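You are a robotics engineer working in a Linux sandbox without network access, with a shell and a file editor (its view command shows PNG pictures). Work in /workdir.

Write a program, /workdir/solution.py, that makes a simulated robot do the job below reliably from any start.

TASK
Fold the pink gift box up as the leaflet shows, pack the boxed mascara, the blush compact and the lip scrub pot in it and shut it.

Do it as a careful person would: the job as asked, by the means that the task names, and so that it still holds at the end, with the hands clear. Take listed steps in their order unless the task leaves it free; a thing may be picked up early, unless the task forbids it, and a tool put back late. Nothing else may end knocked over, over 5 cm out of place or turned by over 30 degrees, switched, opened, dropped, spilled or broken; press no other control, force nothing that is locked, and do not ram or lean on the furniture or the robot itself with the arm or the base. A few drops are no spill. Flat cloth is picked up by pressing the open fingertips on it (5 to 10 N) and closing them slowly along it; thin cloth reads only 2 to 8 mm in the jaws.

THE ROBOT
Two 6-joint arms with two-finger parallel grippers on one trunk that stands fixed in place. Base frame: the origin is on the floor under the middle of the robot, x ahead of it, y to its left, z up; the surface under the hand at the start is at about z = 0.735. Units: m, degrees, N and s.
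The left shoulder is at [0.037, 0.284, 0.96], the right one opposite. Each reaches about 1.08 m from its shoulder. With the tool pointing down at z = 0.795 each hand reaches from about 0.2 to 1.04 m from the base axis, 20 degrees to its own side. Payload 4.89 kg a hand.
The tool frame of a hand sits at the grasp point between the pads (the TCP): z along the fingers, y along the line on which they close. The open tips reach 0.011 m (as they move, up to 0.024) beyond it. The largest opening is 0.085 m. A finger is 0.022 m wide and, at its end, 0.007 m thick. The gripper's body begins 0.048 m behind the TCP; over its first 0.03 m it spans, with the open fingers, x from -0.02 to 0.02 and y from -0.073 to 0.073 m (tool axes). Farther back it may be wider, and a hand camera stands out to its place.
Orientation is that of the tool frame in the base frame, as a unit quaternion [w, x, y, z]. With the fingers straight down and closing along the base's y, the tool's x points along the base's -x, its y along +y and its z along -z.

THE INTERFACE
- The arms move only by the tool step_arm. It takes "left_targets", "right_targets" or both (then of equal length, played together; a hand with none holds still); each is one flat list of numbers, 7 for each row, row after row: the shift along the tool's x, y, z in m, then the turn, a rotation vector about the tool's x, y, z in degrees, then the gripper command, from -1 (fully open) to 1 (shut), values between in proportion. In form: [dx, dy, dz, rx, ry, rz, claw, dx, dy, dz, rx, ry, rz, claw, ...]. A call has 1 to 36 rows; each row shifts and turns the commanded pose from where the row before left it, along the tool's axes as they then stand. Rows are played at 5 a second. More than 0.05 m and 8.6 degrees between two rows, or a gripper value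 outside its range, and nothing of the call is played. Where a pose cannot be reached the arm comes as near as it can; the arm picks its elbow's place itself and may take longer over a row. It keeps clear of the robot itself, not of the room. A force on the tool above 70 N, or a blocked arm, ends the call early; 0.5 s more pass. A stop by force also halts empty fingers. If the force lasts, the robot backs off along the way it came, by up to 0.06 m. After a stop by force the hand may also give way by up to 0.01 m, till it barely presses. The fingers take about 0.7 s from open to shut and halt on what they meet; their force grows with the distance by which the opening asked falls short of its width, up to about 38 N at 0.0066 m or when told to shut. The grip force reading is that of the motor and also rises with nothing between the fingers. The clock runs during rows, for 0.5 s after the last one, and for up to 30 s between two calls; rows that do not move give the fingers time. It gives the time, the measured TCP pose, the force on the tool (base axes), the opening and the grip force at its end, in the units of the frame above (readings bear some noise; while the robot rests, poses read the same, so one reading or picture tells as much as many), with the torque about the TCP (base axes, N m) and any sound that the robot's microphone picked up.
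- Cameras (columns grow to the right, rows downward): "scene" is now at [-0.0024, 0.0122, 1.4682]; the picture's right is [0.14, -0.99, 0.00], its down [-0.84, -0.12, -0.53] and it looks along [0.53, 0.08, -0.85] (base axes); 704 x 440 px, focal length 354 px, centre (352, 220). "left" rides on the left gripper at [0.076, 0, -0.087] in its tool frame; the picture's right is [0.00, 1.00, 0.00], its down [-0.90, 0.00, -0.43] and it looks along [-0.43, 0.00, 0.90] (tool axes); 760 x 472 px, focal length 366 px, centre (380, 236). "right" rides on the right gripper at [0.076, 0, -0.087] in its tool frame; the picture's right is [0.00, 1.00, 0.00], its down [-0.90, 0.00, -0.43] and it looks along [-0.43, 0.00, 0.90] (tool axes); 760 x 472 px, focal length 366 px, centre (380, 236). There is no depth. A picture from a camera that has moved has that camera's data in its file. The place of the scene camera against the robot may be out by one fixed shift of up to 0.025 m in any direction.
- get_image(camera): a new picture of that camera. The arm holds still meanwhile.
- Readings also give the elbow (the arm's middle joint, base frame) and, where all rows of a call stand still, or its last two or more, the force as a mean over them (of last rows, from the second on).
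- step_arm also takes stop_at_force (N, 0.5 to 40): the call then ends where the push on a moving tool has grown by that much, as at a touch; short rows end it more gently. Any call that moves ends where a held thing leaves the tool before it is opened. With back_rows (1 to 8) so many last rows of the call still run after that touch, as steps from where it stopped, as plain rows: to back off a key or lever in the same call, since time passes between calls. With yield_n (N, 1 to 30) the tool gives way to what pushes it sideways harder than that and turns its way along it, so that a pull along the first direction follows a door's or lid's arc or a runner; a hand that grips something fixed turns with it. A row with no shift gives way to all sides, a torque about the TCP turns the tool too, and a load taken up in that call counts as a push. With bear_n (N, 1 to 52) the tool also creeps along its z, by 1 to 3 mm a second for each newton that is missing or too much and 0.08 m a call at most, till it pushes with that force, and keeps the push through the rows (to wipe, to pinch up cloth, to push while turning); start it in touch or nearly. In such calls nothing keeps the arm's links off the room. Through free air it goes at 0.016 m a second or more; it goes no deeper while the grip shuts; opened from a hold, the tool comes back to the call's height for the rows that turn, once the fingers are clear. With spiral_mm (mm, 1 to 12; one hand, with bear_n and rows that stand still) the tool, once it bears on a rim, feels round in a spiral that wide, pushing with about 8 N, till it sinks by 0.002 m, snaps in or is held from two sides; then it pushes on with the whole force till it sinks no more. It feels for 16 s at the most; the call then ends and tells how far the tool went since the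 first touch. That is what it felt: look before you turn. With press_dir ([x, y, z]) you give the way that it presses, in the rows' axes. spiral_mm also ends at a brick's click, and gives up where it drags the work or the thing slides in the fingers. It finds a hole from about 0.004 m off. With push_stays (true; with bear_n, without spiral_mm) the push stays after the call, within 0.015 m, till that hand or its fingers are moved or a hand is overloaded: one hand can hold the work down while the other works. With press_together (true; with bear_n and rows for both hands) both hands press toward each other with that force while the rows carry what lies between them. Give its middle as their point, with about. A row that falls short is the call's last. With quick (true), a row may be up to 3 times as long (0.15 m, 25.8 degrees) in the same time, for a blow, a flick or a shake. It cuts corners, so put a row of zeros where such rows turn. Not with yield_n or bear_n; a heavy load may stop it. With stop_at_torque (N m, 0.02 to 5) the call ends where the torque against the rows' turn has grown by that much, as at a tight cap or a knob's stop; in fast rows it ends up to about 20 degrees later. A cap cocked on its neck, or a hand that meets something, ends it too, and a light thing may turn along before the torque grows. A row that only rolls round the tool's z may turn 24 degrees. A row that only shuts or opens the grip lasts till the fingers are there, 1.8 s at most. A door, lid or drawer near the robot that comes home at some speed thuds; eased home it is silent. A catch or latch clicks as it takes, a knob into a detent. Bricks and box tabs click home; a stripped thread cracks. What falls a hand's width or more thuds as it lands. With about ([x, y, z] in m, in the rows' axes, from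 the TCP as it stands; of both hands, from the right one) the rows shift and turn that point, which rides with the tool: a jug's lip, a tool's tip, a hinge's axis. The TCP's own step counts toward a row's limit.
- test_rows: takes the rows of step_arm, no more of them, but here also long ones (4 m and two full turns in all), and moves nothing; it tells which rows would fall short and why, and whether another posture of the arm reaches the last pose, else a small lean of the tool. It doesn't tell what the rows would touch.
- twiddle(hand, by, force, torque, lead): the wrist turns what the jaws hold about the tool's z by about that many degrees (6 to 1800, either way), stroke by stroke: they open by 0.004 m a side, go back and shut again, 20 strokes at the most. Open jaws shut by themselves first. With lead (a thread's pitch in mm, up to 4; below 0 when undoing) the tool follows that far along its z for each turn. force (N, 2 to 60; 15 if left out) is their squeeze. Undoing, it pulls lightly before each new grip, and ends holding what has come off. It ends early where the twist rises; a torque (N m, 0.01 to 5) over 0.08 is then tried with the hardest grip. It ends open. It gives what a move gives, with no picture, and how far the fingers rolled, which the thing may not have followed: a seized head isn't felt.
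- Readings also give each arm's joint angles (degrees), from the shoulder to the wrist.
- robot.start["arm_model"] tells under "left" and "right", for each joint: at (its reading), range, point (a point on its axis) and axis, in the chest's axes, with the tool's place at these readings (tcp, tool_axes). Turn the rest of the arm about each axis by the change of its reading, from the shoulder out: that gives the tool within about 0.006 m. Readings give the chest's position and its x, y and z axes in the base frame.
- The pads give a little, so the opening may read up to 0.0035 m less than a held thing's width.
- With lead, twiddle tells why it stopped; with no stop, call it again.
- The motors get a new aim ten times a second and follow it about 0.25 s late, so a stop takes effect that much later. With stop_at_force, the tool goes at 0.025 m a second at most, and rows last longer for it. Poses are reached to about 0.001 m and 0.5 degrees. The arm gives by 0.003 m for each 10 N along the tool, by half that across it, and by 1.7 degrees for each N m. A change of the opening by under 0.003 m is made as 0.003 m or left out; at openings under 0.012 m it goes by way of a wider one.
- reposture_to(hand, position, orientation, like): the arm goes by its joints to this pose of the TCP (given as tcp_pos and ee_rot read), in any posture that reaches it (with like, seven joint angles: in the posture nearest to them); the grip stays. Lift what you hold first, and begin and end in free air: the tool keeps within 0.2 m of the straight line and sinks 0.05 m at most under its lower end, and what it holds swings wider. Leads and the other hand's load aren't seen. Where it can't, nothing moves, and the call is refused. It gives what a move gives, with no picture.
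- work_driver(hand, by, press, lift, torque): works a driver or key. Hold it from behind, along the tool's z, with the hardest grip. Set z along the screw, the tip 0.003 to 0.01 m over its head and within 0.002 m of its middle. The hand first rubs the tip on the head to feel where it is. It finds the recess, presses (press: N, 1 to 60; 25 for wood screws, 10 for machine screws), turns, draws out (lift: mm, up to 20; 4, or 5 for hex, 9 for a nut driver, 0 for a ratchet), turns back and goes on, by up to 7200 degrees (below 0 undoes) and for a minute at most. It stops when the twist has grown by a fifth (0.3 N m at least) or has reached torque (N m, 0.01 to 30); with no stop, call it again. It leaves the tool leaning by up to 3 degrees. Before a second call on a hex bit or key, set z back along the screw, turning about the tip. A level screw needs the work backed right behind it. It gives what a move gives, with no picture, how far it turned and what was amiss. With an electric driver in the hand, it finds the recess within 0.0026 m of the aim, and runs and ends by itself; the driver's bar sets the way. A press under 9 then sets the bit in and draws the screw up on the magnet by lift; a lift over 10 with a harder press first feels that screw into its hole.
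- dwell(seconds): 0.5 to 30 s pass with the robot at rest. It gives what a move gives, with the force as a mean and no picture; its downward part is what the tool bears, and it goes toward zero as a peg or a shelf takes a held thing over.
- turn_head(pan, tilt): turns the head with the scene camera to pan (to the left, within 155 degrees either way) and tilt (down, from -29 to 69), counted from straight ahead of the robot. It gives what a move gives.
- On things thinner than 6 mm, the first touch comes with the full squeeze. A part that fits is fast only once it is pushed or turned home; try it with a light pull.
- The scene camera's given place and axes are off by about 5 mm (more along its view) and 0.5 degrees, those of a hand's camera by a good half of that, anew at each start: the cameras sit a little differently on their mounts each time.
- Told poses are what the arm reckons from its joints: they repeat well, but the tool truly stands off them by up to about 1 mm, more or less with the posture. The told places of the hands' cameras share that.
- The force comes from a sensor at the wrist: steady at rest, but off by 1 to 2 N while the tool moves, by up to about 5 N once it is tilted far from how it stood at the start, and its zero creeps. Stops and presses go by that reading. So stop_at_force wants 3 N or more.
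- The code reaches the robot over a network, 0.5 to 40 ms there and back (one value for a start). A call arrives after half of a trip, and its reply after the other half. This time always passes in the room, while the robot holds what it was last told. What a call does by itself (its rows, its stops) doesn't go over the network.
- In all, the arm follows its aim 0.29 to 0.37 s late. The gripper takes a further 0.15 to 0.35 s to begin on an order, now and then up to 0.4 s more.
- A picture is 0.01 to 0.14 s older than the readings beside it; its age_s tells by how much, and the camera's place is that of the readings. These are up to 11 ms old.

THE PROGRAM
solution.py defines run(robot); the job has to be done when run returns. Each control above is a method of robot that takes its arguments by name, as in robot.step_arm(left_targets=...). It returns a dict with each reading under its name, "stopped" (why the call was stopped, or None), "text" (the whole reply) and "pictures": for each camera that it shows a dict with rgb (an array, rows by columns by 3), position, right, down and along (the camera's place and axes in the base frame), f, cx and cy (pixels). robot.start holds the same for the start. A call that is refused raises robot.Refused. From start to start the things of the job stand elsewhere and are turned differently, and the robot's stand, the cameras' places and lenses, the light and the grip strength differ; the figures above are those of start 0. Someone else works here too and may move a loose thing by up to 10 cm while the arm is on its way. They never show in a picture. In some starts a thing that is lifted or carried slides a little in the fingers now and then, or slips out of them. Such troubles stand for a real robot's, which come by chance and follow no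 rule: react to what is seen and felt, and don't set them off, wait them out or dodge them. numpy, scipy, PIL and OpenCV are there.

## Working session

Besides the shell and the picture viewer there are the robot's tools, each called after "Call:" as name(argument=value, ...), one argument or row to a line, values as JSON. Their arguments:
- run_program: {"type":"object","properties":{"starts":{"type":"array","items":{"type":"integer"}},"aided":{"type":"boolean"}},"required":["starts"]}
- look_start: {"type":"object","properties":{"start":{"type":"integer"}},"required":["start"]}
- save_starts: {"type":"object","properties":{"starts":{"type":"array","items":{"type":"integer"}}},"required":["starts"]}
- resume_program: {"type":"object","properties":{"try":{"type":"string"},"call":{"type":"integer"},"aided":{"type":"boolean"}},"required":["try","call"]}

Start 0 reads:
clock: 0.0
left_tcp_pos: [0.5216, 0.2054, 0.9929]
left_ee_rot: [0.0, 0.0, 1.0, 0.0]
left_contact_force: [0.0, 0.0, 0.0]
left_moment: [0.0, 0.0, 0.0]
left_gripper_width: 0.0851
left_grasp_force: 0.1
left_joint angles: [9.7, 3.8, 0.0, 108.5, 112.4, 90.0, 9.6]
left_elbow: [0.0867, 0.4081, 1.3841]
right_tcp_pos: [0.5946, -0.2697, 1.0354]
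right_ee_rot: [-0.001, 0.001, 1.0, 0.001]
right_contact_force: [0.0, 0.0, 0.0]
right_moment: [0.0, 0.0, 0.0]
right_gripper_width: 0.0851
right_grasp_force: 0.1
right_joint angles: [1.7, 8.2, 0.0, 97.0, 105.2, 89.9, 1.8]
right_elbow: [0.1211, -0.4109, 1.381]
chest position: [-0.0001, -0.0002, 0.96]
chest axes: [[1.0, 0.0, 0.0], [0.0, 1.0, 0.0], [0.0, 0.0, 1.0]]
head pan, tilt: [8.2, 57.7]
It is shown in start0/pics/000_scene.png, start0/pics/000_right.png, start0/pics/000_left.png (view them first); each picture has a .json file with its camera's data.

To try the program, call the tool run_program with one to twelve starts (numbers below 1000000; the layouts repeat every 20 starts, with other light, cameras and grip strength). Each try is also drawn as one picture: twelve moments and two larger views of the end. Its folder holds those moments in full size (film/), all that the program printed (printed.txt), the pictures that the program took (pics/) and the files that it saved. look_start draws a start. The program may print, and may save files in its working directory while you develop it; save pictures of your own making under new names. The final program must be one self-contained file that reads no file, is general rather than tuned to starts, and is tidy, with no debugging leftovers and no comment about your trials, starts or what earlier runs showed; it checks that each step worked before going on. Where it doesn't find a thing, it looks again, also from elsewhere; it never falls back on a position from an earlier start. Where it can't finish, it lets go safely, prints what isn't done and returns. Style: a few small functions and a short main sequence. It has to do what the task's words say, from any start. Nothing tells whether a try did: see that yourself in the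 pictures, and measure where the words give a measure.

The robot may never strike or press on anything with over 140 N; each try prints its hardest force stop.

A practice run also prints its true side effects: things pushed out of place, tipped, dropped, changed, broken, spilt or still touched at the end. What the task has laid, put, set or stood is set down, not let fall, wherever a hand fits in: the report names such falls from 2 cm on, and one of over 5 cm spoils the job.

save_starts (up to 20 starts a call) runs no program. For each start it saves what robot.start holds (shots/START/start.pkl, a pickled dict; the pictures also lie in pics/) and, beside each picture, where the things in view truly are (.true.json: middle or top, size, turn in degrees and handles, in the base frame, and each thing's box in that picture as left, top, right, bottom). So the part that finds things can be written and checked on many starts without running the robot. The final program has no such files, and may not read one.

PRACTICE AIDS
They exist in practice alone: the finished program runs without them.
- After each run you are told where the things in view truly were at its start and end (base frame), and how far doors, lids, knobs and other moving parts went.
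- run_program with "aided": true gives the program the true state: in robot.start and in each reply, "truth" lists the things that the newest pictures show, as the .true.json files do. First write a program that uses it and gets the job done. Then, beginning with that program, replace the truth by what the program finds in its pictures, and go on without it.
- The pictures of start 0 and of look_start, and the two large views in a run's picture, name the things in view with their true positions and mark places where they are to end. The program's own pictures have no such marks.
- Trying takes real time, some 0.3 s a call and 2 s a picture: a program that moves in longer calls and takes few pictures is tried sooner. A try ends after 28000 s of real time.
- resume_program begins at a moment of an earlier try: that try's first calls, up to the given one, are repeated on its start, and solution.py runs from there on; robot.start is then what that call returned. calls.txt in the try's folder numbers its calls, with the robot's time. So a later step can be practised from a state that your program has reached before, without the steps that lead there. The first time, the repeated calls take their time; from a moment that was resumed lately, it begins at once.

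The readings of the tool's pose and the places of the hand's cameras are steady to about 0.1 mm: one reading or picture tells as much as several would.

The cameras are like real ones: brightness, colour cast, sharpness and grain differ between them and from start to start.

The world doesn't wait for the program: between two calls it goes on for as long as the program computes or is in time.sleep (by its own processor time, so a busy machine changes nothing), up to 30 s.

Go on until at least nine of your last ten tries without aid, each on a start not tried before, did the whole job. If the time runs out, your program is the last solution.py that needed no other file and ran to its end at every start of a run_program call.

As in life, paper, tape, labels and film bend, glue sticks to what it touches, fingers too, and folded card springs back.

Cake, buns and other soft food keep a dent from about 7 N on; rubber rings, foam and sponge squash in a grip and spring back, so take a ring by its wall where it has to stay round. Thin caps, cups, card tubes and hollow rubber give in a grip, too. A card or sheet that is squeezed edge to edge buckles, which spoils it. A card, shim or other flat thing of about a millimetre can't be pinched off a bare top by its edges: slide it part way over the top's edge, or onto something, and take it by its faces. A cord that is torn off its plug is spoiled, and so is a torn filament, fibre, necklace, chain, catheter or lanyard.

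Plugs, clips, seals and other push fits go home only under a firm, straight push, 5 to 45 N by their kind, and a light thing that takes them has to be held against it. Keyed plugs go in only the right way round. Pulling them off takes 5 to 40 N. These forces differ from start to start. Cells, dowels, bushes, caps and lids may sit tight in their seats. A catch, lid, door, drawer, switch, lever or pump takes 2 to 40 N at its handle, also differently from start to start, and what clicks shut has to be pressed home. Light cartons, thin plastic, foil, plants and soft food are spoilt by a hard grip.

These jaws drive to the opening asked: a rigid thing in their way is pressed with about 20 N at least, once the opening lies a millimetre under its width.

```bash
cd /workdir; ls -laR . | head -50; for f in start0/pics/*.json; do echo $f; cat $f; echo; done; nproc; free -g; python3 -V
```

```text
.:
total 16
drwxr-xr-x  4 agent agent 4096 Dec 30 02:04 .
drwxr-xr-x 22 root  root  4096 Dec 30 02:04 ..
drwxr-xr-x  2 agent agent 4096 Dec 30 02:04 pics
drwxr-xr-x  3 agent agent 4096 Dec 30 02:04 start0

./pics:
total 8
drwxr-xr-x 2 agent agent 4096 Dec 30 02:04 .
drwxr-xr-x 4 agent agent 4096 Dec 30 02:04 ..

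./start0:
total 12
drwxr-xr-x 3 agent agent 4096 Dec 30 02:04 .
drwxr-xr-x 4 agent agent 4096 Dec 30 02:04 ..
drwxr-xr-x 2 agent agent 4096 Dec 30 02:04 pics

./start0/pics:
total 1328
drwxr-xr-x 2 agent agent   4096 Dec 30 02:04 .
drwxr-xr-x 3 agent agent   4096 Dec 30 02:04 ..
-rw-r--r-- 1 agent agent    190 Jan  1  1970 000_left.json
-rw-r--r-- 1 agent agent 401266 Jan  1  1970 000_left.png
-rw-r--r-- 1 agent agent    197 Jan  1  1970 000_right.json
-rw-r--r-- 1 agent agent 451058 Jan  1  1970 000_right.png
-rw-r--r-- 1 agent agent    199 Jan  1  1970 000_scene.json
-rw-r--r-- 1 agent agent 481267 Jan  1  1970 000_scene.png
start0/pics/000_left.json
{"position": [0.4444, 0.2052, 1.08], "right": [0.0018, 1.0, -0.001], "down": [0.9029, -0.0012, 0.43], "along": [0.43, -0.0017, -0.9029], "f": 365.7, "cx": 380.0, "cy": 236.0, "age_s": 0.099}
start0/pics/000_right.json
{"position": [0.5195, -0.2682, 1.1218], "right": [0.0021, 1.0, 0.0008], "down": [0.9034, -0.0022, 0.4288], "along": [0.4288, -0.0002, -0.9034], "f": 365.7, "cx": 380.0, "cy": 236.0, "age_s": 0.124}
start0/pics/000_scene.json
{"position": [-0.0024, 0.0122, 1.4682], "right": [0.1434, -0.9897, 0.0], "down": [-0.8366, -0.1213, -0.5342], "along": [0.5287, 0.0766, -0.8453], "f": 354.2, "cx": 352.0, "cy": 220.0, "age_s": 0.111}
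2
               total        used        free      shared  buff/cache   available
Mem:               3           0           3           0           0           3
Swap:              0           0           0
Python 3.13.15
```

View /workdir/start0/pics/000_scene.png

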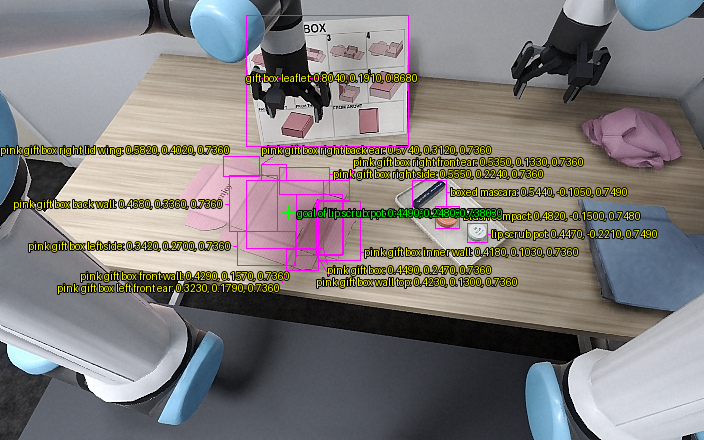

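View /workdir/start0/pics/000_left.png

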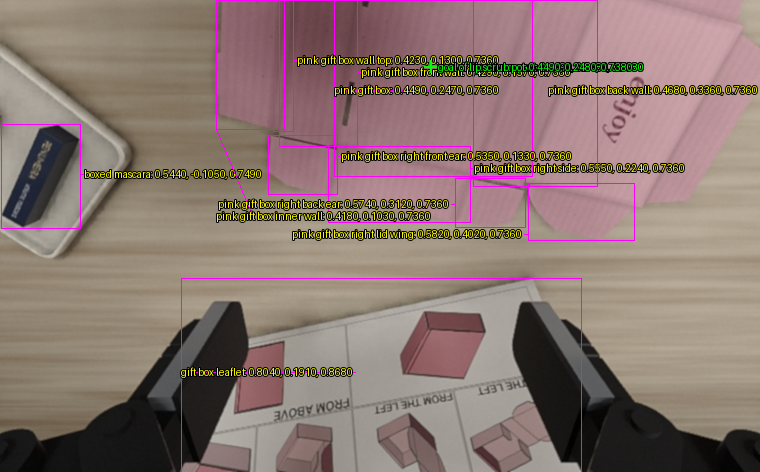

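View /workdir/start0/pics/000_right.png

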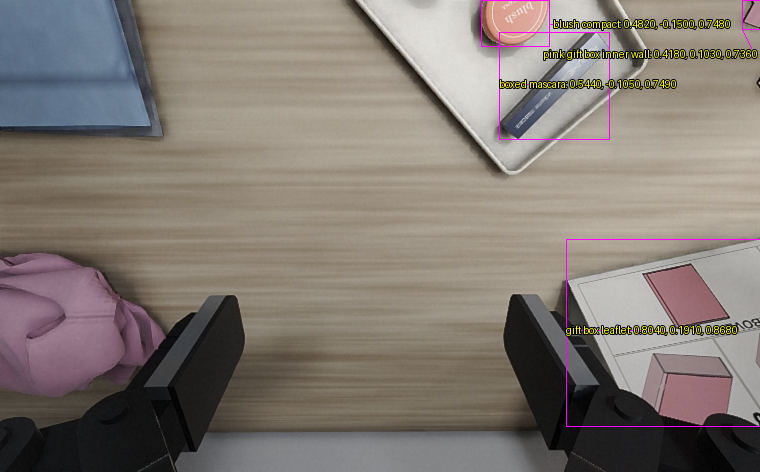

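Call:
save_starts(
  starts=[0,1,2,3,4,5,6,7,8,9,10,11,12,13,14,15,16,17,18,19],
)

```text
shots/0: start.pkl, pics/000_scene.true.json, pics/000_right.true.json, pics/000_left.true.json
shots/1: start.pkl, pics/000_scene.true.json, pics/000_right.true.json, pics/000_left.true.json
shots/2: start.pkl, pics/000_scene.true.json, pics/000_right.true.json, pics/000_left.true.json
shots/3: start.pkl, pics/000_scene.true.json, pics/000_right.true.json, pics/000_left.true.json
shots/4: start.pkl, pics/000_scene.true.json, pics/000_right.true.json, pics/000_left.true.json
shots/5: start.pkl, pics/000_scene.true.json, pics/000_right.true.json, pics/000_left.true.json
shots/6: start.pkl, pics/000_scene.true.json, pics/000_right.true.json, pics/000_left.true.json
shots/7: start.pkl, pics/000_scene.true.json, pics/000_right.true.json, pics/000_left.true.json
shots/8: start.pkl, pics/000_scene.true.json, pics/000_right.true.json, pics/000_left.true.json
shots/9: start.pkl, pics/000_scene.true.json, pics/000_right.true.json, pics/000_left.true.json
shots/10: start.pkl, pics/000_scene.true.json, pics/000_right.true.json, pics/000_left.true.json
shots/11: start.pkl, pics/000_scene.true.json, pics/000_right.true.json, pics/000_left.true.json
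shots/12: start.pkl, pics/000_scene.true.json, pics/000_right.true.json, pics/000_left.true.json
shots/13: start.pkl, pics/000_scene.true.json, pics/000_right.true.json, pics/000_left.true.json
shots/14: start.pkl, pics/000_scene.true.json, pics/000_right.true.json, pics/000_left.true.json
shots/15: start.pkl, pics/000_scene.true.json, pics/000_right.true.json, pics/000_left.true.json
shots/16: start.pkl, pics/000_scene.true.json, pics/000_right.true.json, pics/000_left.true.json
shots/17: start.pkl, pics/000_scene.true.json, pics/000_right.true.json, pics/000_left.true.json
shots/18: start.pkl, pics/000_scene.true.json, pics/000_right.true.json, pics/000_left.true.json
shots/19: start.pkl, pics/000_scene.true.json, pics/000_right.true.json, pics/000_left.true.json
```

```bash
cd /workdir; ls shots/0 shots/0/pics; cat shots/0/pics/000_scene.true.json; python3 -c "
import pickle
d=pickle.load(open('shots/0/start.pkl','rb'))
for k,v in d.items():
    if k!='pictures': print(k,v)
"
```

```text
shots/0:
pics
start.pkl

shots/0/pics:
000_left.json
000_left.png
000_left.true.json
000_right.json
000_right.png
000_right.true.json
000_scene.json
000_scene.png
000_scene.true.json
{"time_s": 0.0, "things": [{"name": "pink gift box", "centre": [0.449, 0.247, 0.736], "size": [0.168, 0.133, 0.003], "yaw": -12.0, "tilt": 0, "foot_top_z": [0.735, 0.738], "box": [246, 180, 323, 248]}, {"name": "boxed mascara", "centre": [0.544, -0.105, 0.749], "size": [0.104, 0.02, 0.02], "yaw": -40.0, "tilt": 0, "foot_top_z": [0.739, 0.759], "box": [412, 180, 446, 210]}, {"name": "pink gift box inside", "top": [0.449, 0.248, 0.738], "size": [0.141, 0.096], "yaw": -12.0}, {"name": "blush compact", "centre": [0.482, -0.15, 0.748], "size": [0.054, 0.054, 0.019], "yaw": -57.0, "tilt": 0, "foot_top_z": [0.739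, 0.758], "box": [435, 206, 459, 228]}, {"name": "lip scrub pot", "centre": [0.447, -0.221, 0.749], "size": [0.041, 0.041, 0.021], "yaw": -36.0, "tilt": 0, "foot_top_z": [0.739, 0.76], "box": [467, 223, 487, 242]}, {"name": "pink gift box right side", "centre": [0.555, 0.224, 0.736], "moves": "turns", "axis": [-0.21, -0.98, 0.0], "pivot": [0.531, 0.229, 0.736], "now": -0.0, "shut_open": [90.0, 0.0], "box": [279, 167, 329, 194]}, {"name": "pink gift box right front ear", "centre": [0.535, 0.133, 0.736], "handles": [[0.526, 0.112, 0.736]], "moves": "turns", "axis": [-0.98, 0.21, 0.0], "pivot": [0.542, 0.162, 0.736], "now": -0.0, "shut_open": [90.0, 0.0], "box": [323, 180, 349, 200]}, {"name": "pink gift box front wall", "centre": [0.429, 0.157, 0.736], "moves": "turns", "axis": [-0.98, 0.21, 0.0], "pivot": [0.435, 0.182, 0.736], "now": -0.0, "shut_open": [90.0, 0.0], "box": [296, 194, 342, 255]}, {"name": "pink gift box right back ear", "centre": [0.574, 0.312, 0.736], "handles": [[0.574, 0.334, 0.736]], "moves": "turns", "axis": [0.98, -0.21, 0.0], "pivot": [0.569, 0.285, 0.736], "now": 0.0, "shut_open": [90.0, 0.0], "box": [261, 164, 286, 180]}, {"name": "pink gift box wall top", "centre": [0.423, 0.13, 0.736], "moves": "turns", "axis": [-0.98, 0.21, 0.0], "pivot": [0.424, 0.134, 0.736], "now": -0.0, "shut_open": [90.0, 0.0], "box": [316, 200, 343, 254]}, {"name": "pink gift box back wall", "centre": [0.468, 0.336, 0.736], "moves": "turns", "axis": [0.98, -0.21, 0.0], "pivot": [0.463, 0.312, 0.736], "now": -0.0, "shut_open": [90.0, 0.0], "box": [229, 175, 277, 231]}, {"name": "pink gift box inner wall", "centre": [0.418, 0.103, 0.736], "handles": [[0.414, 0.088, 0.736]], "moves": "turns", "axis": [-0.98, 0.21, 0.0], "pivot": [0.423, 0.127, 0.736], "now": 0.0, "shut_open":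 [90.0, 0.0], "box": [318, 201, 360, 260]}, {"name": "pink gift box left side", "centre": [0.342, 0.27, 0.736], "moves": "turns", "axis": [0.21, 0.98, 0.0], "pivot": [0.367, 0.264, 0.736], "now": -0.0, "shut_open": [90.0, 0.0], "box": [237, 231, 295, 265]}, {"name": "pink gift box left front ear", "centre": [0.323, 0.179, 0.736], "handles": [[0.328, 0.155, 0.736]], "moves": "turns", "axis": [-0.98, 0.21, 0.0], "pivot": [0.328, 0.208, 0.736], "now": -0.0, "shut_open": [90.0, 0.0], "box": [286, 249, 318, 270]}, {"name": "gift box leaflet", "centre": [0.804, 0.191, 0.868], "size": [0.42, 0.193, 0.265], "yaw": -75.0, "tilt": 0, "foot_top_z": [0.735, 1.0], "box": [246, 15, 408, 146]}, {"name": "pink gift box right lid wing", "centre": [0.582, 0.402, 0.736], "handles": [[0.599, 0.41, 0.736]], "moves": "turns", "axis": [-0.21, -0.98, 0.0], "pivot": [0.564, 0.403, 0.736], "now": 0.0, "shut_open": [90.0, 0.0], "box": [223, 156, 259, 176]}]}stopped None
text clock: 0.0
left_tcp_pos: [0.5216, 0.2054, 0.9929]
left_ee_rot: [0.0, 0.0, 1.0, 0.0]
left_contact_force: [0.0, 0.0, 0.0]
left_moment: [0.0, 0.0, 0.0]
left_gripper_width: 0.0851
left_grasp_force: 0.1
left_joint angles: [9.7, 3.8, 0.0, 108.5, 112.4, 90.0, 9.6]
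left_elbow: [0.0867, 0.4081, 1.3841]
right_tcp_pos: [0.5946, -0.2697, 1.0354]
right_ee_rot: [-0.001, 0.001, 1.0, 0.001]
right_contact_force: [0.0, 0.0, 0.0]
right_moment: [0.0, 0.0, 0.0]
right_gripper_width: 0.0851
right_grasp_force: 0.1
right_joint angles: [1.7, 8.2, 0.0, 97.0, 105.2, 89.9, 1.8]
right_elbow: [0.1211, -0.4109, 1.381]
chest position: [-0.0001, -0.0002, 0.96]
chest axes: [[1.0, 0.0, 0.0], [0.0, 1.0, 0.0], [0.0, 0.0, 1.0]]
head pan, tilt: [8.2, 57.7]
clock 0.0
left_tcp_pos [0.5216, 0.2054, 0.9929]
left_ee_rot [0.0, 0.0, 1.0, 0.0]
left_contact_force [0.0, 0.0, 0.0]
left_moment [0.0, 0.0, 0.0]
left_gripper_width 0.0851
left_grasp_force 0.1
left_joint angles [9.7, 3.8, 0.0, 108.5, 112.4, 90.0, 9.6]
left_elbow [0.0867, 0.4081, 1.3841]
right_tcp_pos [0.5946, -0.2697, 1.0354]
right_ee_rot [-0.001, 0.001, 1.0, 0.001]
right_contact_force [0.0, 0.0, 0.0]
right_moment [0.0, 0.0, 0.0]
right_gripper_width 0.0851
right_grasp_force 0.1
right_joint angles [1.7, 8.2, 0.0, 97.0, 105.2, 89.9, 1.8]
right_elbow [0.1211, -0.4109, 1.381]
chest position [-0.0001, -0.0002, 0.96]
chest axes [[1.0, 0.0, 0.0], [0.0, 1.0, 0.0], [0.0, 0.0, 1.0]]
head pan, tilt [8.2, 57.7]
arm_model {'left': {'at': [9.65, 3.82, 0.0, 108.53, 112.37, 89.96, 9.62], 'range': [[-170.0, 170.0], [-95.0, 112.0], [0.0, 0.0], [2.0, 164.0], [-66.0, 273.0], [-170.0, 170.0], [-175.0, 175.0]], 'point': [[0.06, 0.42, 0.0], [0.0369, 0.284, 0.0], [0.0369, 0.284, 0.0], [0.0867, 0.4083, 0.4241], [0.4442, 0.3475, 0.275], [0.4229, 0.2223, 0.275], [0.5215, 0.2055, 0.175]], 'axis': [[0.0, 0.0, -1.0], [0.1677, 0.9858, 0.0], [0.0, 0.0, 0.0], [0.1677, 0.9858, 0.0], [-0.1677, -0.9858, 0.0], [0.9858, -0.1677, 0.0004], [-0.0003, 0.0008, 1.0]], 'slides': [False, False, False, False, False, False, False], 'tcp': [0.5215, 0.2054, 0.033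], 'tool_axes': [[-1.0, 0.0006, -0.0003], [0.0006, 1.0, -0.0008], [0.0003, -0.0008, -1.0]]}, 'right': {'at': [1.72, 8.25, 0.0, 96.99, 105.18, 89.95, 1.81], 'range': [[-170.0, 170.0], [-95.0, 112.0], [0.0, 0.0], [2.0, 164.0], [-66.0, 273.0], [-170.0, 170.0], [-175.0, 175.0]], 'point': [[0.06, -0.42, 0.0], [0.0559, -0.2821, 0.0], [0.0559, -0.2821, 0.0], [0.1207, -0.4112, 0.4206], [0.4988, -0.3998, 0.3176], [0.495, -0.2729, 0.3176], [0.5948, -0.2698, 0.2175]], 'axis': [[0.0, 0.0, 1.0], [-0.0301, 0.9995, 0.0], [0.0, 0.0, 0.0], [-0.0301, 0.9995, 0.0], [0.0301, -0.9995, 0.0], [-0.9995, -0.0301, 0.0009], [-0.001, 0.0009, -1.0]], 'slides': [False, False, False, False, False, False, False], 'tcp': [0.5947, -0.2696, 0.0755], 'tool_axes': [[-1.0, 0.0016, 0.001], [0.0016, 1.0, 0.0009], [-0.001, 0.0009, -1.0]]}}
```

```bash
cd /workdir; mkdir -p v; python3 -c "
from PIL import Image
for g in range(3):
    W=Image.new('RGB',(704*2,440*4))
    for i in range(8):
        s=g*8+i
        if s>=20: break
        W.paste(Image.open(f'shots/{s}/pics/000_scene.png'),((i%2)*704,(i//2)*440))
    W.save(f'v/scenes{g}.png')
"; pip list 2>/dev/null
```

```text
(no output)
```

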